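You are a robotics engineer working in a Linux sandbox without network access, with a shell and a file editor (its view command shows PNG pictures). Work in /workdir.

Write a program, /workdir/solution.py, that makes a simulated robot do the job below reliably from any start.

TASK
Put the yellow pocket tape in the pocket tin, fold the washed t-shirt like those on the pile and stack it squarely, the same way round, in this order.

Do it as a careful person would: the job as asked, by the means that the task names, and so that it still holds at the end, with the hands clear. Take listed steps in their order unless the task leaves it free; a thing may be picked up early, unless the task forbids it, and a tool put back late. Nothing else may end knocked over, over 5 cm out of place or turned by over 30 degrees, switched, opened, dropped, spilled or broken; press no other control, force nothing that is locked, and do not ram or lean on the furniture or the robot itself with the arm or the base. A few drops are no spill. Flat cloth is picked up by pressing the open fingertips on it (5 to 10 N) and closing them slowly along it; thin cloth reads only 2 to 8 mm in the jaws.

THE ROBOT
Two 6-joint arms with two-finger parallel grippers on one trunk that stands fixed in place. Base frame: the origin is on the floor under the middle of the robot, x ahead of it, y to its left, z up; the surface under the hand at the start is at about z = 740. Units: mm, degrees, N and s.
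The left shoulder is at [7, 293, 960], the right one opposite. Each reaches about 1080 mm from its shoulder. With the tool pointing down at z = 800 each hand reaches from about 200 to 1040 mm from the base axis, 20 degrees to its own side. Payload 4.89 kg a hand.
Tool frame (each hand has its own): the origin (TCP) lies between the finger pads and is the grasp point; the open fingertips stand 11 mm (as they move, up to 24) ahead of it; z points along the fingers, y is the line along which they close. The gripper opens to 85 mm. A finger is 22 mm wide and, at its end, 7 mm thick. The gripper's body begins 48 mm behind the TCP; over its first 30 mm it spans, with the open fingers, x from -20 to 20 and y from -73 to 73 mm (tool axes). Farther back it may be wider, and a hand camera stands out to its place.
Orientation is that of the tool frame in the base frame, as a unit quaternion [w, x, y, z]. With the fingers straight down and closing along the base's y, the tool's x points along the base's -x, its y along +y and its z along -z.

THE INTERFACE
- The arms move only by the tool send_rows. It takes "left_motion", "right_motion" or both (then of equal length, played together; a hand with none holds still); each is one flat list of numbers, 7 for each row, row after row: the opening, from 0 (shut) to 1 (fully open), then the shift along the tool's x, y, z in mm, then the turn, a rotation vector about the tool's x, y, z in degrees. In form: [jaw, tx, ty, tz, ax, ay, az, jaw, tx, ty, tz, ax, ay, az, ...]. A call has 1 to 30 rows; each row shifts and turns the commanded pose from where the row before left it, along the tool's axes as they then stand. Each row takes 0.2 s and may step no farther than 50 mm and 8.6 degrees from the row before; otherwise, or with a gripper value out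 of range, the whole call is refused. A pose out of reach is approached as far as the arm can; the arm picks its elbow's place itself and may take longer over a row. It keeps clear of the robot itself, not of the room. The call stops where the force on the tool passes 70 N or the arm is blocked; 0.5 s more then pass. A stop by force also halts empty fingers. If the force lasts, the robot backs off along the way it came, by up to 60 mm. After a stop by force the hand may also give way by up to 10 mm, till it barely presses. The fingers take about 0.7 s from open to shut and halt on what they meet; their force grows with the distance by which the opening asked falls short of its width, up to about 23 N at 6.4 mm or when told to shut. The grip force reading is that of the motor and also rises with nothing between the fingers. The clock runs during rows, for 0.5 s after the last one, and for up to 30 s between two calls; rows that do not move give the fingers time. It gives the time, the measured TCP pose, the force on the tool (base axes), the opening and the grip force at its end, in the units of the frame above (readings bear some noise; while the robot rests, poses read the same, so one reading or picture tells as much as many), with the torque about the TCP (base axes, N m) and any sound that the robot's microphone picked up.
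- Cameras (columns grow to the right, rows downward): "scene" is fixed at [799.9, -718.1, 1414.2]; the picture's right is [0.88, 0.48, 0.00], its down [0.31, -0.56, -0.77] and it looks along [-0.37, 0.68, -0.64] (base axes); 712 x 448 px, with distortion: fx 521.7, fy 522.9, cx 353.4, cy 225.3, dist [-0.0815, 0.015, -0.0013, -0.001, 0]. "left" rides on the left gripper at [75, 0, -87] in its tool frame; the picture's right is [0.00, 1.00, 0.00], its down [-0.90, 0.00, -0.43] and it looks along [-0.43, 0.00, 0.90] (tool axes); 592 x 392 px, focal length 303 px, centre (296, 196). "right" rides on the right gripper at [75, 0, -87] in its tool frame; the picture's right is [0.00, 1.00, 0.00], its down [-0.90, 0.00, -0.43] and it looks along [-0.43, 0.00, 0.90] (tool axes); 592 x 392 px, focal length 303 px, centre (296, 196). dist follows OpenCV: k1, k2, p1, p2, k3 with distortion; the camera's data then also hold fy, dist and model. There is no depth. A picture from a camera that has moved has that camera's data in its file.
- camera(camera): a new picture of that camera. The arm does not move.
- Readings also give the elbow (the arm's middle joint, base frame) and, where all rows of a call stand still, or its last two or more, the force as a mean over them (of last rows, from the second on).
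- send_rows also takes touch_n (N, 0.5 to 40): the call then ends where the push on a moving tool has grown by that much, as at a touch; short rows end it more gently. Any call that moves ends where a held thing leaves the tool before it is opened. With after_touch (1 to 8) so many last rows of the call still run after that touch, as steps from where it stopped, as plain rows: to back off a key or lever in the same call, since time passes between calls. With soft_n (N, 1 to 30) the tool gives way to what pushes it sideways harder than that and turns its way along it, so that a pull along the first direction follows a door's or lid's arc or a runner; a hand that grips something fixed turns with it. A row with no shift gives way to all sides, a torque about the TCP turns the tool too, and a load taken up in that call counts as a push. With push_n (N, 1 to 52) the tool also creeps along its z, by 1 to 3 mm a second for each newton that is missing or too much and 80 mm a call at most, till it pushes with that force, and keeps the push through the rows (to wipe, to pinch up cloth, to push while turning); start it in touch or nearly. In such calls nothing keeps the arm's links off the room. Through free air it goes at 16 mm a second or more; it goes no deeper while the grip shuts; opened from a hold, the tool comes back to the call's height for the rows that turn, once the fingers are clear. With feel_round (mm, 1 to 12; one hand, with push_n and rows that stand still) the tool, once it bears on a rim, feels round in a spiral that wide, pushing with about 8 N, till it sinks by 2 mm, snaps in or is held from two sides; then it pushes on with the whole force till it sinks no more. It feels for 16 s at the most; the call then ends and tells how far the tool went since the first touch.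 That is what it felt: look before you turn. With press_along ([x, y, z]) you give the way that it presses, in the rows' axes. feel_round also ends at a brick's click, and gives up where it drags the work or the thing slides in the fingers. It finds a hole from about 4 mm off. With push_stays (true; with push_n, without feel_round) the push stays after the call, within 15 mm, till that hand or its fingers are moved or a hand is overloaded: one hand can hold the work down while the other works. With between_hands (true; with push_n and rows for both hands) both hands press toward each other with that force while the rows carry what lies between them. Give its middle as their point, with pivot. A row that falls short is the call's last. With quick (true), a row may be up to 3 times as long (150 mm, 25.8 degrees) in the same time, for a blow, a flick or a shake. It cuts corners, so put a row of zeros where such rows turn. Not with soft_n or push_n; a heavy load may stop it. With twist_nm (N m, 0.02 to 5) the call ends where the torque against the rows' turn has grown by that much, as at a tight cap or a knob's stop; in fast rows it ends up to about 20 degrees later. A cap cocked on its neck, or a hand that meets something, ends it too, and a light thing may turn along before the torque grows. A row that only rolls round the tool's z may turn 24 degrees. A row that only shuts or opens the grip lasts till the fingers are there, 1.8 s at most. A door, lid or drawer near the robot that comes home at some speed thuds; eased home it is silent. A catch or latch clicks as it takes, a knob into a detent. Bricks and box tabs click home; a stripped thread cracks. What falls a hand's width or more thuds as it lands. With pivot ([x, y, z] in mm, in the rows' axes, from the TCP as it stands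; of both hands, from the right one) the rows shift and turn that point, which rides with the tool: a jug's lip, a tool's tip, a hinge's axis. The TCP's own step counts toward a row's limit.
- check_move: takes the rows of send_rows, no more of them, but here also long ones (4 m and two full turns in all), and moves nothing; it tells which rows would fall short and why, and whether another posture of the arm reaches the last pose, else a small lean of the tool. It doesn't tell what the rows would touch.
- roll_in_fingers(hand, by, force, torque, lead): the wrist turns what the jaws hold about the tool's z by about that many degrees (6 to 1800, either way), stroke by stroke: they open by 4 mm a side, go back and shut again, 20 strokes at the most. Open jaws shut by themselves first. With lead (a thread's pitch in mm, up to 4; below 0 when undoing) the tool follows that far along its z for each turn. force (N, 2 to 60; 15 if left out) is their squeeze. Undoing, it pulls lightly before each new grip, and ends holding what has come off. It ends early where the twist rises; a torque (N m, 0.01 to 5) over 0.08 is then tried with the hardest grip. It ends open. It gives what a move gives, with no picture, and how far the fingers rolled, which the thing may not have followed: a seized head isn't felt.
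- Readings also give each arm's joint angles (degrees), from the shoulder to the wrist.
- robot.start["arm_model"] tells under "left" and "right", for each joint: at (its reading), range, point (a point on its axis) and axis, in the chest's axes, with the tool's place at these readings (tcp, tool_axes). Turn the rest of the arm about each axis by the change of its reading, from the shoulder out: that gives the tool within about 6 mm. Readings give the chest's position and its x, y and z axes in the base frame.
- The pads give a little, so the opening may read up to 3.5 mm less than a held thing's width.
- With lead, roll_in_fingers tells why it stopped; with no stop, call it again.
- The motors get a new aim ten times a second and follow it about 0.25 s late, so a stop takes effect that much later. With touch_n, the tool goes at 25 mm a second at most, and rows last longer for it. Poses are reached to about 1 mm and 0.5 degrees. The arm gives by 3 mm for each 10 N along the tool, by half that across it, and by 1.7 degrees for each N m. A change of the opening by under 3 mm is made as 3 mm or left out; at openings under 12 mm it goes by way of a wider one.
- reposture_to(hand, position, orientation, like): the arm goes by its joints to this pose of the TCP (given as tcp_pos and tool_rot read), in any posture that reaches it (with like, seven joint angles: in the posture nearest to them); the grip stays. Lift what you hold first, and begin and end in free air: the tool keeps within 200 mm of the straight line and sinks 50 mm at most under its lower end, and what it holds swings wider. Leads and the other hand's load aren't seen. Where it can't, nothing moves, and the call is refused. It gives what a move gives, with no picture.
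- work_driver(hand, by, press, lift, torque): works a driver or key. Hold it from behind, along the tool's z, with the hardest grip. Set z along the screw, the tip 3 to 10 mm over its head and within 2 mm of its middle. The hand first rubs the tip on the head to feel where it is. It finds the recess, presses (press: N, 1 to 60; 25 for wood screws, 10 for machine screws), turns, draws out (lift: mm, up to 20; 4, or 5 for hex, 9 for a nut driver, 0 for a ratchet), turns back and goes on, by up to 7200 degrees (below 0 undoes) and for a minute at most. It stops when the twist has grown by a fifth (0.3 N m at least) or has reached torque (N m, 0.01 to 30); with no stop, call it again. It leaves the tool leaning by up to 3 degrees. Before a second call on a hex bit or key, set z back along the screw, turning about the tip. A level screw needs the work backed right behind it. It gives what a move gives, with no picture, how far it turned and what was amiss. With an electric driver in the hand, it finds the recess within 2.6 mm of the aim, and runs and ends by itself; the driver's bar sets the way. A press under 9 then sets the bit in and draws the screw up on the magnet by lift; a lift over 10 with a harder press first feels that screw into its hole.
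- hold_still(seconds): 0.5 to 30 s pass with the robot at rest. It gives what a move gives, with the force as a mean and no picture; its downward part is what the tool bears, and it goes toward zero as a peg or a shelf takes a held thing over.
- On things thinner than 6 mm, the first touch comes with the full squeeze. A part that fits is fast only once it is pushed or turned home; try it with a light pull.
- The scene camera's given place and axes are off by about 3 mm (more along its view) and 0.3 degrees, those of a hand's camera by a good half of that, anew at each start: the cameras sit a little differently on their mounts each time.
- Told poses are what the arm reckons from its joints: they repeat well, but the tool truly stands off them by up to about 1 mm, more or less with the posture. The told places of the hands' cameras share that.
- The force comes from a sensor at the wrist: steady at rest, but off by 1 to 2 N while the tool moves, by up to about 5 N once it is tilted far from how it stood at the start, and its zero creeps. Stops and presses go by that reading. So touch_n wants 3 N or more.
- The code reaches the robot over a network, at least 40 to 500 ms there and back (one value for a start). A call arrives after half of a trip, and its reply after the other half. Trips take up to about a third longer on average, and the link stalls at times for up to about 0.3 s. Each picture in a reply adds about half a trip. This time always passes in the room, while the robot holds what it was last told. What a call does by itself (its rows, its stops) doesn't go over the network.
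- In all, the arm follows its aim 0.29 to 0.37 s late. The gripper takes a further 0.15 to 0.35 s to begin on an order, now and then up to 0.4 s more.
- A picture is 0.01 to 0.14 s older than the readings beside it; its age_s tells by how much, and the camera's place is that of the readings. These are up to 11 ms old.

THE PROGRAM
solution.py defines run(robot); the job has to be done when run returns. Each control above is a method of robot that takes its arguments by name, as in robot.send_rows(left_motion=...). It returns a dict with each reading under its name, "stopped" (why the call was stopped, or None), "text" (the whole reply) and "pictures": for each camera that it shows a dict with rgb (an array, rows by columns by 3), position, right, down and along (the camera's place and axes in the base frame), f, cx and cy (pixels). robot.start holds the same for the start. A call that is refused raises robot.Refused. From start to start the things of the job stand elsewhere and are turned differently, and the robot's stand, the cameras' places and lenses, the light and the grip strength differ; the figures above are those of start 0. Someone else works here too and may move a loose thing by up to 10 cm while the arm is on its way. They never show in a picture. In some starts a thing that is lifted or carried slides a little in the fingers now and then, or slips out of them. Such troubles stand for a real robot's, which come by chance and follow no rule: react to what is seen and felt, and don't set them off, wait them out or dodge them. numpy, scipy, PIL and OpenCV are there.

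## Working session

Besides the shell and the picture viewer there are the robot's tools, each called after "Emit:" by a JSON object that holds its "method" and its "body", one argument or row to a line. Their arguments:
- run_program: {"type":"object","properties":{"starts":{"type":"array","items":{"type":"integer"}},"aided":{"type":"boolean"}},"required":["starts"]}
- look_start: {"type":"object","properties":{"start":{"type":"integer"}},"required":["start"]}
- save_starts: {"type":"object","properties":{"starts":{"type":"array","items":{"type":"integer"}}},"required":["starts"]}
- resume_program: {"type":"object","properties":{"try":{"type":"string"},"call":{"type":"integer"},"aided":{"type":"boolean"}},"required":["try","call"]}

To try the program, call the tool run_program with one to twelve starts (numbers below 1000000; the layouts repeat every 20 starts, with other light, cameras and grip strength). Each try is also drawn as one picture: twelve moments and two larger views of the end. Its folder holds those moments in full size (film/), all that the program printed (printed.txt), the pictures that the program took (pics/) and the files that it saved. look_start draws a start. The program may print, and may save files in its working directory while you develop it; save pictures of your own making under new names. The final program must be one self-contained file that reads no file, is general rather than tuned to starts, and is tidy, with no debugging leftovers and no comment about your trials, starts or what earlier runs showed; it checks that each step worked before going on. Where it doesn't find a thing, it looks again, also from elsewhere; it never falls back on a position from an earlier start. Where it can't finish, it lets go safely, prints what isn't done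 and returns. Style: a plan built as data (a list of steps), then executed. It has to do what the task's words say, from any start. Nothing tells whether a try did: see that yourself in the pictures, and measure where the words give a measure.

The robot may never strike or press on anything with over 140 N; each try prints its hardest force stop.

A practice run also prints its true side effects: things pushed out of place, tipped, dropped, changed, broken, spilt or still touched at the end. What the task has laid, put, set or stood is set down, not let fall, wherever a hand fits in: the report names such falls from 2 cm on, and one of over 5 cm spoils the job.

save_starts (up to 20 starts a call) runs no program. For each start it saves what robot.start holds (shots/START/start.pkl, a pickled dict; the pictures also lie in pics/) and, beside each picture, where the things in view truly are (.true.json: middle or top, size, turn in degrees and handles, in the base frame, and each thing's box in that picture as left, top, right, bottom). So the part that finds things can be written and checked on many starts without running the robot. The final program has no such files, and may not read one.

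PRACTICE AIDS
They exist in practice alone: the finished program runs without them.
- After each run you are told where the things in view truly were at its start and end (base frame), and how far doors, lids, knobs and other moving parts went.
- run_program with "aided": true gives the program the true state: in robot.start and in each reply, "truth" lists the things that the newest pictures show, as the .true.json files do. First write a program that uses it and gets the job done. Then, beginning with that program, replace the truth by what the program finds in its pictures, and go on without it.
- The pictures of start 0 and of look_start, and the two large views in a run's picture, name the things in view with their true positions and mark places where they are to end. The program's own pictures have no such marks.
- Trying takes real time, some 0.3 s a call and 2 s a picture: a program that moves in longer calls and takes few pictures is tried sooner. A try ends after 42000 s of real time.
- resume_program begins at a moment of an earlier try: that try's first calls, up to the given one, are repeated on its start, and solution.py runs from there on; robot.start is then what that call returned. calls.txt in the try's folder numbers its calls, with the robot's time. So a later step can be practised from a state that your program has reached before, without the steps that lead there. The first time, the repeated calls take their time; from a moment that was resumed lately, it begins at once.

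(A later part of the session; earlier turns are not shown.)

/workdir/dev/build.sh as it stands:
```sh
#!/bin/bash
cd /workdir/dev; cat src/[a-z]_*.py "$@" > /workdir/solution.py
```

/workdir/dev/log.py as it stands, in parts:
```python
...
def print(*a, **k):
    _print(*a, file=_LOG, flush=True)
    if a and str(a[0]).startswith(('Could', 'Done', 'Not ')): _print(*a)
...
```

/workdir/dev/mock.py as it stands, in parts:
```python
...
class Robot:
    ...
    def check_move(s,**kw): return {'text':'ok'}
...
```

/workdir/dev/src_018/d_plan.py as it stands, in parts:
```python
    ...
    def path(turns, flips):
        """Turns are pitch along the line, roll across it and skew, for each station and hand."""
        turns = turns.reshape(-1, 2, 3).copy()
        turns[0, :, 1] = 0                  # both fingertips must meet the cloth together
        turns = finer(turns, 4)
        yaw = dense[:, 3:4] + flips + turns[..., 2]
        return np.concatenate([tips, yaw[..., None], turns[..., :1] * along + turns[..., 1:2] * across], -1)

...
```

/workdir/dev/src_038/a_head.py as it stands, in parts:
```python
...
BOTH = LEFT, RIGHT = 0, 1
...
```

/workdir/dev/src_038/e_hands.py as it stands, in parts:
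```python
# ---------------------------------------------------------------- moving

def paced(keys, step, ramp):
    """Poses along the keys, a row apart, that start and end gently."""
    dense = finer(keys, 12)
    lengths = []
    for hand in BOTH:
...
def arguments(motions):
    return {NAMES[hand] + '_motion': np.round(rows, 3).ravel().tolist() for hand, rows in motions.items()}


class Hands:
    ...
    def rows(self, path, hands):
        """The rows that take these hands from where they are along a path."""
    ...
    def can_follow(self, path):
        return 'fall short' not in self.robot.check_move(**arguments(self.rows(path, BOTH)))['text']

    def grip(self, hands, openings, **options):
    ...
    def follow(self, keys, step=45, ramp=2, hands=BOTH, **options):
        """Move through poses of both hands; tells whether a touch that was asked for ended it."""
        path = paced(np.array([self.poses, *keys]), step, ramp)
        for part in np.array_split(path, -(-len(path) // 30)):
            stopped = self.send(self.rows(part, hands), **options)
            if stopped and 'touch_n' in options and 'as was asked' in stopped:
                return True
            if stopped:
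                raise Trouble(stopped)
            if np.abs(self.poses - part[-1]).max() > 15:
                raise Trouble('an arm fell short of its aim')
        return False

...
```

```bash
cd /workdir; cat dev/src/f_job.py; cat dev/mock.py
```

```text
# ---------------------------------------------------------------- the job

SURVEY = [{LEFT: (400, 170), RIGHT: (420, -720)}, {LEFT: (760, -20), RIGHT: (760, -520)},
          {LEFT: (640, 380), RIGHT: (600, -950)}, {LEFT: (420, -100), RIGHT: (380, -900)},
          {LEFT: (600, 120), RIGHT: (520, -620)}, {LEFT: (480, 300), RIGHT: (720, -780)}]
TAPE_WIDTH = 52
PINCH_FORCE = 8


class Job:
    """What is known of the things, and the steps that change them."""

    def __init__(self, robot):
        self.hands = Hands(robot)
        self.edges = self.tape = self.tin = self.shirt = self.pile = None
        self.spot = self.home = None        # where the pile is needed, and where it belongs
        self.look_of_pile = PILE

    def survey(self):
        """Find everything, from more places as long as something is missing."""
        views = self.hands.look(SURVEY[0], 520)
        for targets in SURVEY[1:]:
            views += self.hands.look(targets, 520)
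            found = [locate(views, thing) for thing in (TAPE, TIN, SHIRT, PILE)]
            self.edges = table_edges(views)
            if self.edges and all(pose is not None for pose in found):
                self.tape, self.tin, self.shirt, self.pile = found
                self.hands.far_edge = self.edges.far
                return
        raise Trouble('the tape, the tin, the shirt and the pile are not all to be seen')

    def find(self, thing, near, hand, height):
        """Look at a thing afresh where it was, and from elsewhere if it doesn't show there."""
        length, width = np.ptp(thing.outline, axis=0)
        views = []
        for aside, higher, turn in [(0, 0, 0), (0, 150, -30), (-150, 150, -90), (150, 150, 30)]:
            views += self.hands.look({hand: middle(thing, near) + (0, aside)}, min(560, height + higher),
                                     near[2] + 90 * (length >= width) + turn)
            pose = locate(views, thing, near)
            if pose is not None:
                return pose
        raise Trouble(f'the {thing.name} is not to be seen')

    # ------------------------------------------------------------ the tape

    def tape_in_tin(self):
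        self.tin = self.find(TIN, self.tin, LEFT, 380)
        self.tape = self.find(TAPE, self.tape, LEFT, 280)
        return (np.abs(relative(self.tin, self.tape)) < TIN.outline.max(0) - 20).all()

    def put_tape(self):
        if self.tape_in_tin():
            return
        try:
            self.carry_tape()
        finally:
            if self.hands.jaws[LEFT] < 0.6:         # it is where the hand has brought it, or lost it
                self.tape = self.hands.poses[LEFT, [0, 1, 3]]
            self.hands.grip([LEFT], [max(0.78, self.hands.jaws[LEFT])])
            self.hands.withdraw()
        if not self.tape_in_tin():
            raise Trouble('it does not lie in the tin')

    def carry_tape(self):
        hands = self.hands
        tin = placed(self.tin, TIN.outline)
        yaws = wrap(self.tape[2], 90) + np.array([0, -90, 90])
        yaw = max(yaws, key=lambda yaw: min(15, separation(
            placed((*self.tape[:2], yaw), rectangle(-12, 12, -55, 55)), tin)))
        grasp = np.r_[self.tape[:2], TABLE + 3, yaw, 0, 0]
        target = np.r_[self.tin[:2], TABLE + 3, yaw + wrap(self.tin[2] + 90 - yaw, 180), 0, 0]
        hands.jaws[LEFT] = 0.95
        hands.travel({LEFT: above(grasp, 40)})
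        if hands.move(LEFT, grasp, step=5, ramp=1, touch_n=5):
            raise Trouble('a finger met something on the way down')
        hands.grip([LEFT], [0.5])
        if abs(hands.width(LEFT) - TAPE_WIDTH) > 6:
            raise Trouble('the jaws did not close on it')
        hands.move(LEFT, above(grasp, 40), above(target, 40), step=30)
        hands.move(LEFT, above(target, -6), step=4, ramp=1, touch_n=4)
        if hands.poses[LEFT, 2] > target[2] + 17:
            hands.move(LEFT, above(target, 40), above(grasp, 40), step=30)
            hands.move(LEFT, above(grasp, -6), step=4, ramp=1, touch_n=4)
            raise Trouble('it met the rim of the tin')

    # ------------------------------------------------------------ the shirt

    def approach(self, fold, paths):
        """Bring the hands over the start of a path that they can follow, and return that path."""
        hands = self.hands
        hands.jaws = [fold.opening] * 2
        for path in paths:
            if margins(path, hands.far_edge).min() < 0:
                continue
            heights = np.array([above(path[0], height) for height in (150, 100, 45)])
            hands.travel(dict(enumerate(heights[np.minimum(15, margins(heights, hands.far_edge).min(1)).argmax()])))
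            if hands.can_follow(path):
                if has_moved([hands.picture(hand) for hand in BOTH], fold.thing, self.shirt):
                    raise Trouble('the shirt has been moved')
                return path
        raise Trouble('the hands cannot both follow the fold')

    def pinch(self, fold, poses):
        """Press the fingertips on the cloth and shut them until they hold every layer; tells the misses."""
        hands = self.hands
        start = poses.copy()
        start[:, 2] += 3 + 11 * np.sin(np.radians(np.linalg.norm(start[:, 4:], axis=1)))
        for misses in range(4):
            opening = fold.opening + 0.1 * misses
            hands.jaws = [opening] * 2
            hands.follow([above(start, 30)])
            hands.follow([start], step=10, ramp=1)
            hands.grip(BOTH, [opening] * 3 + [*np.arange(opening, 0.05, -0.125), 0, 0],
                       push_n=PINCH_FORCE + 0.6 * misses)
            if min(map(hands.width, BOTH)) > fold.thickness:
                return misses
            self.release()
        raise Trouble('the cloth could not be pinched')

    def release(self):
        self.hands.grip(BOTH, [0.4])
        self.hands.withdraw()

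    def fold(self, fold, paths):
        hands = self.hands
        path = self.approach(fold, paths)
        misses = self.pinch(fold, path[0])
        path = path[:len(path) - min(misses, 2)]        # a miss gathers cloth, which unfolds ahead of the hands
        reached = 0
        try:
            for station, step, seconds in fold.moves:
                hands.follow(path[LEG * reached + 1:LEG * station + 1], step=step, ramp=5)
                if min(map(hands.width, BOTH)) < 1:
                    raise Trouble('the cloth slipped out of a hand')
                if seconds:
                    hands.rest(seconds)
                reached = station
        except Trouble:
            nearest = np.abs(path - hands.poses).sum((1, 2)).argmin()
            hands.follow(above(path[nearest::-1], 10), step=30)
            raise
        finally:
            self.release()
        hands.follow(path[path[:, :, 2].min(1) > fold.floor + 130][-1:])

    def fold_across(self):
        self.shirt = self.find(SHIRT, self.shirt, RIGHT, 560)
        paths, place, self.spot = plan_layout(self.shirt, self.tin, self.pile, self.edges)
        self.fold(CROSS_FOLD, paths)
        self.shirt = place

    def see_folded(self):
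        nearer = LEFT if middle(FOLDED, self.shirt)[1] > 50 else RIGHT
        self.shirt = self.find(FOLDED, self.shirt, nearer, 540)

    def fold_onto_pile(self):
        self.see_folded()
        self.fold(SIDE_FOLDS, plan_fold(SIDE_FOLDS, self.shirt, self.pile, self.pile, self.edges.far))
        self.look_of_pile = STACK

    def check_stack(self):
        if np.linalg.norm(relative(self.pile, self.find(STACK, self.pile, RIGHT, 540))) > 25:
            raise Trouble('the shirt does not lie squarely on the pile')

    # ------------------------------------------------------------ the pile

    def see_pile(self):
        self.pile = self.find(self.look_of_pile, self.pile, RIGHT, 540)

    def pile_is_at(self, goal, tolerance):
        return np.linalg.norm(relative(self.pile, goal)) < tolerance

    def slide_pile(self, goal, lean):
        """Push the pile to a place, with two fingertips low on its side."""
        if self.pile_is_at(goal, 20):
            return
        hands = self.hands
        ready, start, end, away = push_poses(self.pile, goal, lean)
        hands.jaws[RIGHT] = 1.0
        hands.travel({LEFT: PARKED[LEFT], RIGHT: above(ready, 120)})
        try:
            hands.move(RIGHT, above(ready, 75), step=20)
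            if hands.move(RIGHT, ready, step=5, ramp=1, touch_n=4):
                raise Trouble('a finger met something beside the pile')
            hands.move(RIGHT, start, step=8, ramp=1)
            hands.move(RIGHT, end, step=22, ramp=4)
            hands.move(RIGHT, away, step=30)
        finally:
            self.pile = self.pile + np.r_[hands.poses[RIGHT, :2] - ready[:2], 0]
            self.see_pile()
        if not self.pile_is_at(goal, 30):
            raise Trouble('it did not go where it was pushed')

    def fetch_pile(self):
        if self.home is None:
            self.see_pile()
            self.home = self.pile
        self.slide_pile(self.spot, 0)

    def return_pile(self):
        if self.home is not None:
            self.slide_pile(self.home, 10)

    def park(self):
        self.hands.travel(dict(enumerate(PARKED)))


# A step that tidies up is taken even after another one has failed.
Step = namedtuple('Step', 'name action tries tidies')
PLAN = [Step('find the things', Job.survey, 2, False),
        Step('put the tape in the tin', Job.put_tape, 5, False),
        Step('fold the shirt across', Job.fold_across, 3, False),
        Step('check the cross fold', Job.see_folded, 1, False),
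        Step('slide the pile within reach of both hands', Job.fetch_pile, 3, False),
        Step('fold the sides under, onto the pile', Job.fold_onto_pile, 3, False),
        Step('check the stack', Job.check_stack, 1, False),
        Step('slide the pile back to its place', Job.return_pile, 3, True),
        Step('take the hands clear', Job.park, 2, True)]


def carry_out(step, job, robot):
    for _ in range(step.tries):
        try:
            step.action(job)
            return True
        except (Trouble, robot.Refused) as trouble:
            print(f'Could not {step.name}: {trouble}.')
    return False


def run(robot):
    job = Job(robot)
    undone = []
    for step in PLAN:
        if (undone and not step.tidies) or not carry_out(step, job, robot):
            undone.append(step.name)
    print('Not done: ' + '; '.join(undone) + '.' if undone else 'Done.')
import sys,pickle,time,json
exec(''.join(open(f).read() for f in sorted(__import__('glob').glob('/workdir/dev/src/[a-z]_*.py'))))
from layouts import layout
from views import views as saved
np.set_printoptions(linewidth=200,suppress=True,precision=0)
class Robot:
    class Refused(Exception): pass
    def __init__(s,k):
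        s.start=pickle.load(open(f'/workdir/shots/{k}/start.pkl','rb')); s.r=dict(s.start); s.t=0; s.worst=[]; s.yaw=[0,0]; s.calls=0
    def send_rows(s,**kw):
        s.calls+=1; r=dict(s.r); r['stopped']=None; P=[]; n=max(len(v)//7 for k,v in kw.items() if 'motion' in k)
        assert 1<=n<=30
        for h in BOTH:
            p=np.array(r[NAMES[h]+'_tcp_pos']); R=Rotation.from_quat(np.roll(r[NAMES[h]+'_tool_rot'],-1)); Q=[]
            rows=np.reshape(kw.get(NAMES[h]+'_motion',[-1,0,0,0,0,0,0]*n),(-1,7)); assert len(rows)==n
            for row in rows:
                assert np.linalg.norm(row[1:4])<=50 and np.linalg.norm(row[4:])<=8.6,row
                p=p+R.apply(row[1:4]); R=R*Rotation.from_rotvec(row[4:],degrees=True); Q.append(hand_pose(p,R,s.yaw[h])); s.yaw[h]=Q[-1][3]
            r[NAMES[h]+'_tcp_pos']=p; r[NAMES[h]+'_tool_rot']=np.roll(R.as_quat(),1); P.append(Q)
            r[NAMES[h]+'_joint angles']=[0,(-1 if h else 1)*Q[-1][3]]
            if row[0]>=0: assert row[0]<=1; r[NAMES[h]+'_grip_width']=max(7,85*row[0]) if not (row[0]==.5) else 52
        m=margins(np.array(P).swapaxes(0,1),FAR).min(0); s.t+=n*.2+.8
        if m.min()<10: print('   call',s.calls,*[sys._getframe(i).f_code.co_name for i in (3,4,5)],m)
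        s.r=r; return r
    def check_move(s,**kw): return {'text':'ok'}
    def hold_still(s,seconds): s.t+=seconds; return s.r
    def camera(s,camera): return {'pictures':{camera:None}}
View=lambda p:None; has_moved=lambda *a:False
_pl=plan_layout
def plan_layout(*a):
    r=_pl(*a); print('   half',middle(FOLDED,r[1]),r[1][2],'spot',r[2]); return r
_pf=plan_fold
def plan_fold(*a):
    r=_pf(*a)
    if sys._getframe(1).f_code.co_name=='fold_onto_pile': print('   sides',margins(r[0],a[-1],a[-2]).min(0))
    return r
for k in map(int,sys.argv[1:]):
    L=layout(k); FAR=L['hem']+752; t=[t for t in saved(k)['truth'] if 'tape' in t['name']][0]
    T={'tape':np.array([*t['centre'][:2],t['yaw']]),'tin':np.array(L['tin']),'shirt':np.array([L['hem'],L['cy'],0.]),'pile':np.array(L['pile'],float)}
    def locate(views,thing,near=None):
        if near is None: return T[thing.name]
        return near
    table_edges=lambda v:Edges(L['hem']-38,FAR,L['cy']+735)
    print('layout',k); r=Robot(k); t0=time.time(); run(r); print('  time %.0f calls %d cpu %.0f'%(r.t,r.calls,time.time()-t0),flush=True)
```

```bash
cd /workdir/dev
python - <<'E'
import re
p='src/e_hands.py'; s=open(p).read()
s=s.replace("""        return 'fall short' not in self.robot.check_move(**arguments(self.rows(path, BOTH)))['text']
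""","""        poses = path[np.linspace(0, len(path) - 1, min(len(path), MOST_ROWS)).round().astype(int)]
        return 'fall short' not in self.robot.check_move(**arguments(self.rows(poses, BOTH)))['text']
""")
s=s.replace("-(-len(path) // 30)","-(-len(path) // MOST_ROWS)")
s=s.replace("""# ---------------------------------------------------------------- moving

""","""# ---------------------------------------------------------------- moving

MOST_ROWS = 30                      # in one call


""")
open(p,'w').write(s)
p='mock.py'; s=open(p).read()
s=s.replace("    def check_move(s,**kw): return {'text':'ok'}\n","""    def check_move(s,**kw):
        for v in kw.values():
            r=np.reshape(v,(-1,7)); assert 1<=len(r)<=30,len(r)
            L=np.linalg.norm(r[:,1:4],axis=1).sum(); A=np.linalg.norm(r[:,4:],axis=1).sum(); assert L<3900 and A<700,(L,A)
            print('   check_move rows %d len %.0f turn %.0f'%(len(r),L,A))
        return {'text':'ok'}
""")
open(p,'w').write(s)
E
./build.sh; cat mockfull.py | head -40; export OMP_NUM_THREADS=1; (timeout 500 python mock.py 5 9 8 > o0.txt 2>&1 & timeout 500 python mock.py 17 10 0 > o1.txt 2>&1; wait); cat o0.txt o1.txt
```

```text
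"""runs the built /workdir/solution.py (with dev add-ons) on a kinematic mock with canned pictures"""
import sys,os,pickle,time,glob
sys.path.insert(0,'/workdir/dev')
from layouts import layout
from views import views as saved
KS=list(map(int,sys.argv[1:])); os.makedirs(f'/tmp/m_start{KS[0]}',exist_ok=True); os.chdir(f'/tmp/m_start{KS[0]}')
if os.path.exists('log.txt'): os.remove('log.txt')
exec(open('/workdir/solution.py').read())
_m=open('/workdir/dev/mock.py').read(); _p=print
import builtins
exec(_m[_m.index('class Robot'):_m.index('View=lambda')].replace('print(','builtins.print(').replace("r['stopped']=None;","r['stopped']=None; r['text']=''; r['time']=s.t;").replace("sys._getframe(i).f_code.co_name for i in (3,4,5)","sys._getframe(i).f_code.co_name for i in (3,4)"))
_pic=dict(pickle.load(open(glob.glob('/workdir/runs/033_start7110/stops.pkl')[0],'rb'))[1][::-1])[4]
Robot.camera=lambda s,camera:{'pictures':{camera:_pic}}
has_moved=lambda *a:False
for k in KS:
    L=layout(k%20); FAR=L['hem']+752; t=[t for t in saved(k%20)['truth'] if 'tape' in t['name']][0]
    T={'tape':np.array([*t['centre'][:2],t['yaw']]),'tin':np.array(L['tin']),'shirt':np.array([L['hem'],L['cy'],0.]),'pile':np.array(L['pile'],float)}
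    locate=lambda views,thing,near=None: T[thing.name] if near is None else near
    table_edges=lambda v:Edges(L['hem']-38,FAR,L['cy']+735)
    r=Robot(k%20); t0=time.time(); run(r); builtins.print('layout',k,'time %.0f calls %d cpu %.0f'%(r.t,r.calls,time.time()-t0),flush=True)
layout 5
   half [579. -53.] -88.0 spot [ 519. -466.  -16.]
   check_move rows 17 len 1469 turn 142
   check_move rows 17 len 1356 turn 103
   sides [ 25.  22. 280. 293. 272. 210.  35.  46. 221. 283. 263. 431.  35.]
   check_move rows 30 len 1822 turn 179
   check_move rows 30 len 1625 turn 83
Done.
  time 168 calls 54 cpu 12
layout 9
   half [571. -85.] -88.0 spot [ 542. -453.   -8.]
   check_move rows 17 len 1481 turn 149
   check_move rows 17 len 1416 turn 103
   sides [ 25.  20. 296. 401. 272. 216.  35.  35. 230. 391. 267. 445.  35.]
   check_move rows 30 len 1795 turn 186
   check_move rows 30 len 1570 turn 91
Done.
  time 172 calls 54 cpu 9
layout 8
   half [782. 219.] -104.0 spot [ 615. -366.    0.]
   check_move rows 17 len 1373 turn 138
   check_move rows 17 len 1670 turn 134
   sides [ 19.  18. 178. 154. 272. 273.  35.  23. 124. 224. 272. 547.  34.]
   check_move rows 30 len 2039 turn 208
   check_move rows 30 len 1711 turn 152
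Done.
  time 176 calls 54 cpu 15
layout 17
   half [ 571. -101.] -88.0 spot [ 561. -473.  -13.]
   check_move rows 17 len 1330 turn 155
   check_move rows 17 len 1488 turn 103
   call 27 travel slide_pile fetch_pile [462. 230. 496. 668. 222. 351.  -4. 379. 438. 272. 657.]
   call 28 move slide_pile fetch_pile [462. 230. 496. 668. 222. 351.  -3. 379. 438. 272. 686.]
   call 29 move slide_pile fetch_pile [462. 230. 496. 668. 222. 351.   4. 379. 438. 272. 680.]
   sides [ 25.  18. 289. 401. 272. 224.  35.  35. 234. 391. 267. 448.  35.]
   check_move rows 30 len 1777 turn 188
   check_move rows 30 len 1578 turn 85
Could not slide the pile back to its place: it did not go where it was pushed.
   call 54 travel slide_pile return_pile [ 428.  230.  496.  668.  222.  351. -141.  387.  195.  272.  659.]
   call 55 move slide_pile return_pile [ 428.  230.  496.  668.  222.  351. -140.  435.  195.  407.  799.]
   call 56 move slide_pile return_pile [ 428.  230.  496.  668.  222.  351. -133.  435.  195.  399.  788.]
   call 57 move slide_pile return_pile [ 428.  230.  496.  668.  222.  351. -121.  433.  201.  377.  766.]
   call 58 move slide_pile return_pile [429. 230. 496. 668. 222. 351. -99. 431. 224. 346. 735.]
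   call 59 move slide_pile return_pile [430. 230. 496. 668. 222. 351. -96. 432. 226. 358. 747.]
   call 60 travel look find [409. 230. 496. 668. 222. 351. -84. 368. 238. 250. 379.]
Done.
  time 191 calls 61 cpu 13
layout 10
   half [600. -53.] -104.0 spot [ 587. -432.  -11.]
   check_move rows 17 len 1438 turn 150
   check_move rows 17 len 1491 turn 116
   sides [ 25.  18. 216. 286. 272. 259.  35.  25. 170. 347. 272. 462.  35.]
   check_move rows 30 len 1798 turn 213
   check_move rows 30 len 1597 turn 107
Done.
  time 174 calls 54 cpu 13
layout 0
   half [ 738. -253.] 24.0 spot [ 369. -499.   -3.]
   check_move rows 17 len 1426 turn 44
   check_move rows 17 len 1586 turn 73
   sides [ 11.  15. 104. 452. 272.  41.  32.  34. 421. 218. 185. 276.  32.]
   check_move rows 30 len 1677 turn 187
   check_move rows 30 len 1694 turn 148
   call 47 travel look find [ -1.  68. 196. 616. 231. 181. 260. 453. 538. 220. 353.]
   call 51 move slide_pile return_pile [330. 230. 496. 568. 222. 351.  -0. 225. 704. -16.  58.]
   call 52 move slide_pile return_pile [339. 230. 496. 568. 222. 351. -16. 230. 705. -31.  57.]
   call 53 move slide_pile return_pile [347. 230. 496. 568. 222. 351. -16. 247. 502. -31.  59.]
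Done.
  time 167 calls 56 cpu 25
```

```bash
cd /workdir; cat dev/src/b_vision.py; cat dev/log.py; cat dev/pk4.py dev/t45.py dev/pk3.py
```

```text
# ---------------------------------------------------------------- seeing

Thing = namedtuple('Thing', 'name colour outline height headings slack')
Edges = namedtuple('Edges', 'near far left')
AHEAD = range(-45, 46, 3)
TAPE = Thing('tape', 'yellow', rectangle(-26, 26, -26, 26), 22, range(-40, 50, 10), 5)
TIN = Thing('tin', 'metal', rectangle(-65, 65, -50, 50), 28, range(-90, 90, 6), 5)
SHIRT = Thing('shirt', 'cloth', mirrored([(0, 249), (412, 249), (395, 296), (530, 381), (645, 215),
                                          (670, 143), (700, 78), (681, 0)]), 2, AHEAD, 6)
BODY_HALF = 249                     # from the shirt's middle to its side seam
CREASE = 327                        # from its hem to the cross fold
FOLDED = Thing('half-folded shirt', 'cloth', mirrored([(CREASE - 2, 249), (408, 249), (408, 290), (585, 302),
                                                       (636, 225), (666, 143), (697, 78), (680, 0)]), 6, AHEAD, 14)
LAYER = 20                          # thickness of a folded shirt
PILE = Thing('pile', 'cloth', mirrored([(-180, 137), (144, 141), (160, 84), (177, 71), (163, 0)]),
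             3 * LAYER - 8, AHEAD, 12)
STACK = Thing('stack', 'cloth', mirrored([(-182, 143), (147, 143), (165, 88), (182, 74), (167, 0)]),
              3 * LAYER + 8, AHEAD, 22)
PILE_TOP = TABLE + 3 * LAYER
PILE_HALF = np.array([186.0, 143.0])

TOP_COLOUR = np.array([0.4, 0.5, 0.58])
CELL = 5.0                          # the map of the work top
MAP_ORIGIN = np.array([100.0, -1350.0])
MAP = MAP_ORIGIN + CELL * np.stack(np.mgrid[:240, :440], -1)


def middle(thing, pose):
    return placed(pose, [(thing.outline.min(0) + thing.outline.max(0)) / 2])[0]


def filled(mask):
    out = np.zeros(mask.shape, np.uint8)
    for contour in cv2.findContours(np.uint8(mask), cv2.RETR_EXTERNAL, cv2.CHAIN_APPROX_SIMPLE)[0]:
        cv2.fillConvexPoly(out, cv2.convexHull(contour), 1)
    return out > 0


def opened(mask, size):
    return cv2.morphologyEx(np.uint8(mask), cv2.MORPH_OPEN, np.ones((size, size), np.uint8)) > 0


def balanced(rgb):
    """A picture without its colour cast and exposure, going by the blue of the work top."""
    red, green, blue = cv2.split(rgb)
    top = (blue > 1.04 * red) & (green > 1.02 * red) & (blue > 0.25)
    return rgb * np.float32(TOP_COLOUR / np.median(rgb[top], 0)) if top.mean() > 0.02 else rgb


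class View:
    """A hand camera's picture as maps per colour: 1 it is, -1 it is not, 0 hidden."""

    def __init__(self, picture):
        self.eye = np.array(picture['position'], float)
        self.axes = np.array([picture[k] for k in ('right', 'down', 'along')], float)
        self.focal = picture['f']
        self.centre = np.array([picture['cx'], picture['cy']]) - 0.5
        rgb = balanced(cv2.GaussianBlur(np.float32(picture['rgb']) / 255, (0, 0), 0.7))
        hue, saturation, value = cv2.split(cv2.cvtColor(rgb, cv2.COLOR_RGB2HSV))
        cloth = (hue < 33) & (saturation > 0.5) & (value > 0.27)
        top = (hue > 180) & (hue < 240) & (saturation > 0.15) & (value > 0.17)
        yellow = opened((hue > 35) & (hue < 70) & (saturation > 0.4) & (value > 0.3), 2)
        labels = cv2.connectedComponents(np.uint8(opened(~cloth & ~top, 5)))[1]
        border = np.r_[labels[0], labels[-1], labels[:, 0], labels[:, -1]]
        hidden = np.isin(labels, border[border > 0])
        yellow = filled(yellow)
        apart = cv2.dilate(np.uint8(yellow), np.ones((9, 9), np.uint8)) == 0
        metal = filled(opened((labels > 0) & ~hidden & apart, 5))
        self.maps = {'cloth': np.float32(cloth) - top,
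                     'top': np.float32(top),
                     'yellow': np.float32(yellow) - (~yellow & ~hidden),
                     'metal': np.float32(metal) - (~metal & ~hidden)}

    def sample(self, colour, points, z):
        z = np.broadcast_to(z, points.shape[:-1])[..., None]
        ray = (np.concatenate([points, z], -1) - self.eye) @ self.axes.T
        pixels = np.float32(self.centre + self.focal * ray[..., :2] / np.maximum(ray[..., 2:], 1))
        return cv2.remap(self.maps[colour], pixels[..., 0], pixels[..., 1], cv2.INTER_LINEAR)


def mosaic(views, colour, z):
    layers = np.array([view.sample(colour, MAP, z) for view in views])
    return np.float32(layers.sum(0) / np.maximum(np.abs(layers).sum(0), 1))


def rim_points(outline):
    """Points spaced along an outline, clear of its corners and of sleeves, and their outward normals."""
    spacing = min(22, np.ptp(outline[:, 1]) / 14)
    points, normals = [], []
    for start, end in zip(outline, np.roll(outline, -1, 0)):
        length = np.linalg.norm(end - start)
        way = (end - start) / length
        for along in np.linspace(8, length - 8, max(2, int(length / spacing))):
            if abs(start[1] + along * way[1]) <= BODY_HALF:
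                points.append(start + along * way)
                normals.append((-way[1], way[0]))
    return np.array(points), np.array(normals)


def edge_offsets(views, thing, pose, reach):
    """How far outside each rim point the pictures show the edge: nan hidden, inf missing."""
    points, normals = rim_points(thing.outline)
    points, normals = placed(pose, points), placed((0, 0, pose[2]), normals)
    steps = np.arange(-reach - 8, reach + 8.5)
    lines = points[:, None] + steps[:, None] * normals[:, None]
    total, weight, missing = np.zeros((3, len(points)))
    for view in views:
        facing = ((view.eye[:2] - points) * normals).sum(1) > 0
        z = TABLE + np.where(facing, min(8, thing.height / 4), thing.height)
        values = view.sample(thing.colour, lines, z[:, None])
        inner = values.cumsum(1)
        near_best = inner > inner.max(1, keepdims=True) - 0.5
        edge = (near_best * (steps + 0.5)).sum(1) / near_best.sum(1)
        depth = edge[:, None] - steps
        inside, outside = ((values * band).sum(1) / np.maximum(band.sum(1), 1)
                           for band in (np.abs(depth - 6) < 3, np.abs(depth + 6) < 3))
        clear = (inside > 0.5) & (outside < -0.5)
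        trust = clear * np.where(facing & (thing.height > 15), 0.1, 1)
        total, weight = total + trust * edge, weight + trust
        missing += np.abs(values.mean(1)) > 0.85
    return np.where(weight > 0, total / np.maximum(weight, 1e-9), np.where(missing, np.inf, np.nan))


def refine(views, thing, pose):
    """Fit the outline to the edges near it; None if they don't bear it out."""
    points, normals = rim_points(thing.outline)
    size = np.abs(points).max()
    turn = (points[:, 0] * normals[:, 1] - points[:, 1] * normals[:, 0]) / size
    effect = np.c_[normals, turn]
    for reach in (14, 10, 6, 6):
        offsets = edge_offsets(views, thing, pose, thing.slack + reach)
        seen = np.isfinite(offsets)
        if seen.mean() < 0.35 or np.linalg.svd(effect[seen], compute_uv=False)[-1] < 0.5:
            return None
        change = least_squares(lambda c: effect[seen] @ c - offsets[seen], np.zeros(3),
                               loss='soft_l1', f_scale=thing.slack / 2).x
        pose = shifted(pose, *change[:2]) + [0, 0, np.degrees(change[2] / size)]
    return pose if (np.abs(offsets[~np.isnan(offsets)]) < thing.slack).mean() > 0.75 else None


def has_moved(views, thing, pose):
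    """Whether many of the edges that these views should show are far from their place."""
    offsets = edge_offsets(views, thing, pose, 40)
    return (np.abs(offsets) > 25).sum() > max(3, (np.abs(offsets) <= 25).sum() / 2)


def locate(views, thing, near=None):
    """Search the map for the thing's outline, by preference near a given pose; None if it doesn't show."""
    plan = mosaic(views, thing.colour, TABLE + thing.height * 0.7)
    half = int(np.linalg.norm(thing.outline, axis=1).max() / CELL) + 6
    band = np.ones((7, 7), np.uint8)
    best = (-np.inf, None)
    for heading in np.add(thing.headings, 0 if near is None else near[2]):
        shape = np.zeros((2 * half + 1,) * 2, np.uint8)
        corners = half + placed((0, 0, heading), thing.outline)[:, ::-1] / CELL
        cv2.fillPoly(shape, [np.int32(np.round(corners))], 1)
        stamp = 2 * np.float32(shape) - cv2.erode(shape, band) - cv2.dilate(shape, band)
        score = cv2.filter2D(plan, -1, stamp, borderType=cv2.BORDER_CONSTANT) / np.abs(stamp).sum()
        if near is not None:
            away = np.linalg.norm(MAP + middle(thing, (0, 0, heading)) - middle(thing, near), axis=-1)
            score -= 0.3 * (away > 200)
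        if score.max() > best[0]:
            best = score.max(), np.r_[MAP[np.unravel_index(score.argmax(), score.shape)], heading]
    return refine(views, thing, best[1])


def table_edges(views):
    """How far the work top shows toward the robot, away from it and to the left."""
    shown = opened(mosaic(views, 'top', TABLE) > 0.5, 5) | (mosaic(views, 'cloth', TABLE) > 0.9)
    labels = cv2.connectedComponents(np.uint8(opened(shown, 5)))[1]
    table = labels == np.bincount(labels[labels > 0], minlength=1).argmax()
    x, y = MAP[table.sum(1) * CELL > 250, 0, 0], MAP[0, table.sum(0) * CELL > 250, 1]
    return Edges(x.min(), x.max(), y.max()) if len(x) and len(y) else None



# ======================= DEV LOGGING
import os, sys, time, pickle
_LOG = open('log.txt', 'a'); _print = print
def print(*a, **k):
    _print(*a, file=_LOG, flush=True)
    if a and str(a[0]).startswith(('Could', 'Done', 'Not ')): _print(*a)
np.set_printoptions(linewidth=220, suppress=True, precision=1)
START = int(os.getcwd().split('start')[-1]); T0 = time.time(); TRUTH = {}; LAST = []
def _who():
    names = []; f = sys._getframe(2)
    while f and f.f_code.co_name != 'carry_out':
        names.append(f.f_code.co_name); f = f.f_back
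    return '<'.join(n for n in names if n not in ('follow', '_follow', '_send', '<listcomp>'))[:45]
_send0 = Hands.send
def _send(self, motions, **o):
    st = _send0(self, motions, **o); r = self.readings
    print('%5.1f (%4d) %-40s' % (r['time'], time.time() - T0, _who()), *['| %s F%s w%.1f' % (np.round(self.poses[h]).astype(int), np.round(r[NAMES[h] + '_force']).astype(int), self.width(h)) for h in motions], (st or '')[:150], flush=True)
    for line in r['text'].split('\n'):
        if 'reach' in line or 'short' in line or 'sound' in line or 'thud' in line: print('   !!', line[:250])
    return st
Hands.send = _send
def snap(robot, cam):
    rep = robot.camera(camera=cam); TRUTH['now'] = rep.get('truth', []); LAST.append(dict(rep['pictures'][cam]))
    return rep['pictures'][cam]
Hands.picture = lambda self, hand: View(snap(self.robot, NAMES[hand]))
def truth(name):
    return [t for t in TRUTH.get('now', []) if name in t['name'] and 'centre' in t]
def cloth(tag='', frame=None):
    t = truth('washed')
    if t:
        t = t[0]; P = np.array(t['own_corners'] + [t['neck']])
        if frame is not None: P[:, :2] = [relative(frame, p) for p in P]
        print('   cloth', tag, 'top', t['top_z'], P.round().astype(int).tolist(), 'open', t['lies_open'])
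_locate0 = locate
def locate(views, thing, near=None):
    p = _locate0(views, thing, near)
    key = {'tape': 'pocket tape', 'tin': 'pocket tin', 'pile': 'folded', 'stack': 'folded'}.get(thing.name)
    print('   found', thing.name, p, 'shift', None if p is None or near is None else np.r_[relative(near, p), p[2] - near[2]], [(t['centre'], t['yaw'] + 90 * (key == 'folded')) for t in truth(key)][:1] if key else '')
    if not key and p is not None: cloth('seen', p)
    return p
_moved0 = has_moved
def has_moved(views, thing, pose):
    o = np.abs(edge_offsets(views, thing, pose, 40)); print('   MOVED?', (o > 25).sum(), (o <= 25).sum(), np.nanmedian(o).round(1))
    return _moved0(views, thing, pose)
_follow0 = Hands.follow
def _follow(self, keys, **o):
    r = _follow0(self, keys, **o)
    if sys._getframe(1).f_code.co_name == 'fold': snap(self.robot, 'scene'); cloth()
    return r
Hands.follow = _follow
_plan_layout0 = plan_layout
def plan_layout(*a):
    r = _plan_layout0(*a); print('   PLAN half', middle(FOLDED, r[1]), r[1][2], 'spot', r[2], 'args', a); return r
def _can(self, path):
    t = self.robot.check_move(**arguments(self.rows(path, BOTH)))['text']
    print('   CHECK', margins(path, self.far_edge).min(0), t[:300].replace('\n', ' '))
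    return 'fall short' not in t
Hands.can_follow = _can
def sideviews(job):
    """keeps the last look from above and adds an oblique look at the stack from the right"""
    h = job.hands; c = job.pile; out = dict(pose=c, top=LAST[-1], label=LABEL); cloth('final', c)
    if job.look_of_pile is not STACK: return
    n = unit(c[2] - 90); best = None
    for lean in (20, 30, 10):
        yaw = bearing(RIGHT, c[:2] + 330 * n) + wrap(c[2] - 90 - bearing(RIGHT, c[:2] + 330 * n))
        pose = np.r_[c[:2] + 330 * n, 1000, yaw + (180 if yaw < 0 else -180), -n * lean]
        pose[:3] -= tool_frame(pose)[1].apply(CAMERA)
        if best is None and margins(np.array([[PARKED[LEFT], pose]]), h.far_edge).min() > 10: best = pose
    if best is not None:
        try: h.travel({RIGHT: best}); h.picture(RIGHT); out['side'] = LAST[-1]
        except Trouble as e: print('   view failed', e)
    pickle.dump(out, open('stack.pkl', 'wb'))
LABEL = ''
PLAN.insert(-2, Step('views', sideviews, 1, True))
"""compact packet montage: top view and the side view of the right crease corner; sorted by label"""
import sys,glob,pickle,numpy as np,cv2
from mont import mont
from pk3 import ortho,unit
cells=[]
F=sum((glob.glob(f'/workdir/runs/{r}*/stack.pkl') for r in sys.argv[1:]),[])
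for lab,n,_,d in sorted((d["label"],int(f.split("start")[-1].split("/")[0]),f,d) for f in F for d in [pickle.load(open(f,"rb"))]):
    a=ortho(d['top'],d['pose'],812,f"{n} L{n%20} {lab}",res=1.5,s0=-205,s1=200,w=180); b=np.zeros((90,240,3),np.uint8)
    if 'side' in d:
        c=d['side']; p=d['pose']; P=np.r_[p[:2]-60*unit(p[2])-130*unit(p[2]+90),800]; r=np.array([c['right'],c['down'],c['along']])@(P-c['position']); u,v=r[:2]/r[2]*c['f']+[c['cx'],c['cy']]
        b=cv2.getRectSubPix(np.array(c['rgb'])[...,::-1].copy(),(240,90),(float(u),float(v)))[::-1]
    cells.append(np.vstack([a,b]))
mont(cells,6,240,'/workdir/dev/a.png')
"""final packet edges (pile frame) from stack.pkl"""
import sys,glob,re,json,pickle
exec(''.join(open(f'/workdir/dev/src/{f}.py').read() for f in ('a_head','b_vision')))
num=lambda s:np.array([float(v) for v in s.split()])
np.set_printoptions(linewidth=200,suppress=True,precision=0)
def edges(top,pose,z=808):
    v=View(top); out=[]
    for p0,d,span in (((0,100),(0,1),(-150,-40,60,120)),((0,-100),(0,-1),(-150,-40,60,120))):
        out.append([100+(v.sample('cloth',placed(pose,np.array(p0)+np.arange(90)[:,None,None]*np.array(d)+np.array([(s+k,0) for k in (-6,0,6)])),z)>0).mean(1).sum() for s in span])
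    return np.array(out)
if __name__=='__main__':
  rows=[]
  for f in sorted(sum((glob.glob(f'/workdir/runs/{r}*/stack.pkl') for r in sys.argv[1:]),[])):
    d=pickle.load(open(f,'rb')); log=open(f[:-9]+'log.txt').read(); i=log.rfind('found half-folded')
    W=[[float(w) for w in re.findall(r' w([\d.]+)',l)] for l in log[i:].split('\n') if 'grip<pinch' in l]
    Wc=[[float(w) for w in re.findall(r' w([\d.]+)',l)] for l in log[:i].split('\n') if 'grip<pinch' in l]
    e=edges(d['top'],d['pose']); rows.append((len(W),e))
    if len(W)>1 or len(Wc)>1 or len(sys.argv)==2: print(f.split('/')[3],d['label'],'cross',Wc,'side',W,'left',e[0],'right',e[1])
  E=np.array([e for k,e in rows if k==1]); print(len(rows),len(E),'single: mean',E.mean(0).tolist().__repr__()[:0],E.mean(0)[0],E.mean(0)[1],'sd',E.std(0)[0],E.std(0)[1],'max',E.max(0)[0],E.max(0)[1])
"""packet views from stack.pkl"""
import sys,glob,pickle,os,numpy as np,cv2
sys.path.insert(0,'/workdir/dev')
from mont import mont
unit=lambda a:np.array([np.cos(np.radians(a)),np.sin(np.radians(a))])
def ortho(c,pose,z,label,res=1.5,s0=-230,s1=220,w=195):
    S,T=np.meshgrid(np.arange(s1,s0,-res),np.arange(w,-w,-res),indexing='ij')
    P=np.array(pose[:2])+S[...,None]*unit(pose[2])+T[...,None]*unit(pose[2]+90)
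    r=(np.concatenate([P,np.full(S.shape+(1,),z)],-1)-c['position'])@np.array([c['right'],c['down'],c['along']]).T
    uv=np.float32(r[...,:2]/r[...,2:]*c['f']+[c['cx']-.5,c['cy']-.5])
    im=cv2.remap(np.array(c['rgb'])[...,::-1].copy(),uv[...,0],uv[...,1],cv2.INTER_CUBIC)
    px=lambda s,t:(int(round((w-t)/res)),int(round((s1-s)/res)))
    cv2.rectangle(im,px(-186,-143),px(186,143),(0,255,0),1); cv2.putText(im,label,(3,14),0,0.5,(255,255,255),1)
    return im
if __name__=='__main__':
    cells=[]
    for f in sorted(sum((glob.glob(f'/workdir/runs/{r}*/stack.pkl') for r in sys.argv[1:]),[]),key=lambda f:int(f.split('start')[-1].split('/')[0])%20):
        d=pickle.load(open(f,'rb')); n=int(f.split('start')[-1].split('/')[0])
        a=ortho(d['top'],d['pose'],812,f"{n} L{n%20} {d['label']}")
        b=np.zeros((300,186,3),np.uint8)
        if 'side' in d: b=cv2.resize(cv2.rotate(np.array(d['side']['rgb'])[110:370,110:530,::-1],cv2.ROTATE_90_CLOCKWISE),(186,300),interpolation=cv2.INTER_AREA)
        cells.append(np.hstack([a,b]))
    mont(cells,3,cells[0].shape[1],'/workdir/dev/a.png')
```

```bash
cd /workdir/dev
python - <<'E'
s=open('log.py').read()
s=s.replace("self.rows(path, BOTH)))['text']","self.rows(path[::2], BOTH)))['text']")
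open('log.py','w').write(s)
E
./build.sh; rm -rf src_039; cp -r src src_040; cd ..; python -c "import solution; print(len(open('solution.py').read().splitlines()))"; grep -n "MOST_ROWS" solution.py
```

```text
975
589:MOST_ROWS = 30                      # in one call
659:        poses = path[np.linspace(0, len(path) - 1, min(len(path), MOST_ROWS)).round().astype(int)]
674:        for part in np.array_split(path, -(-len(path) // MOST_ROWS)):
```

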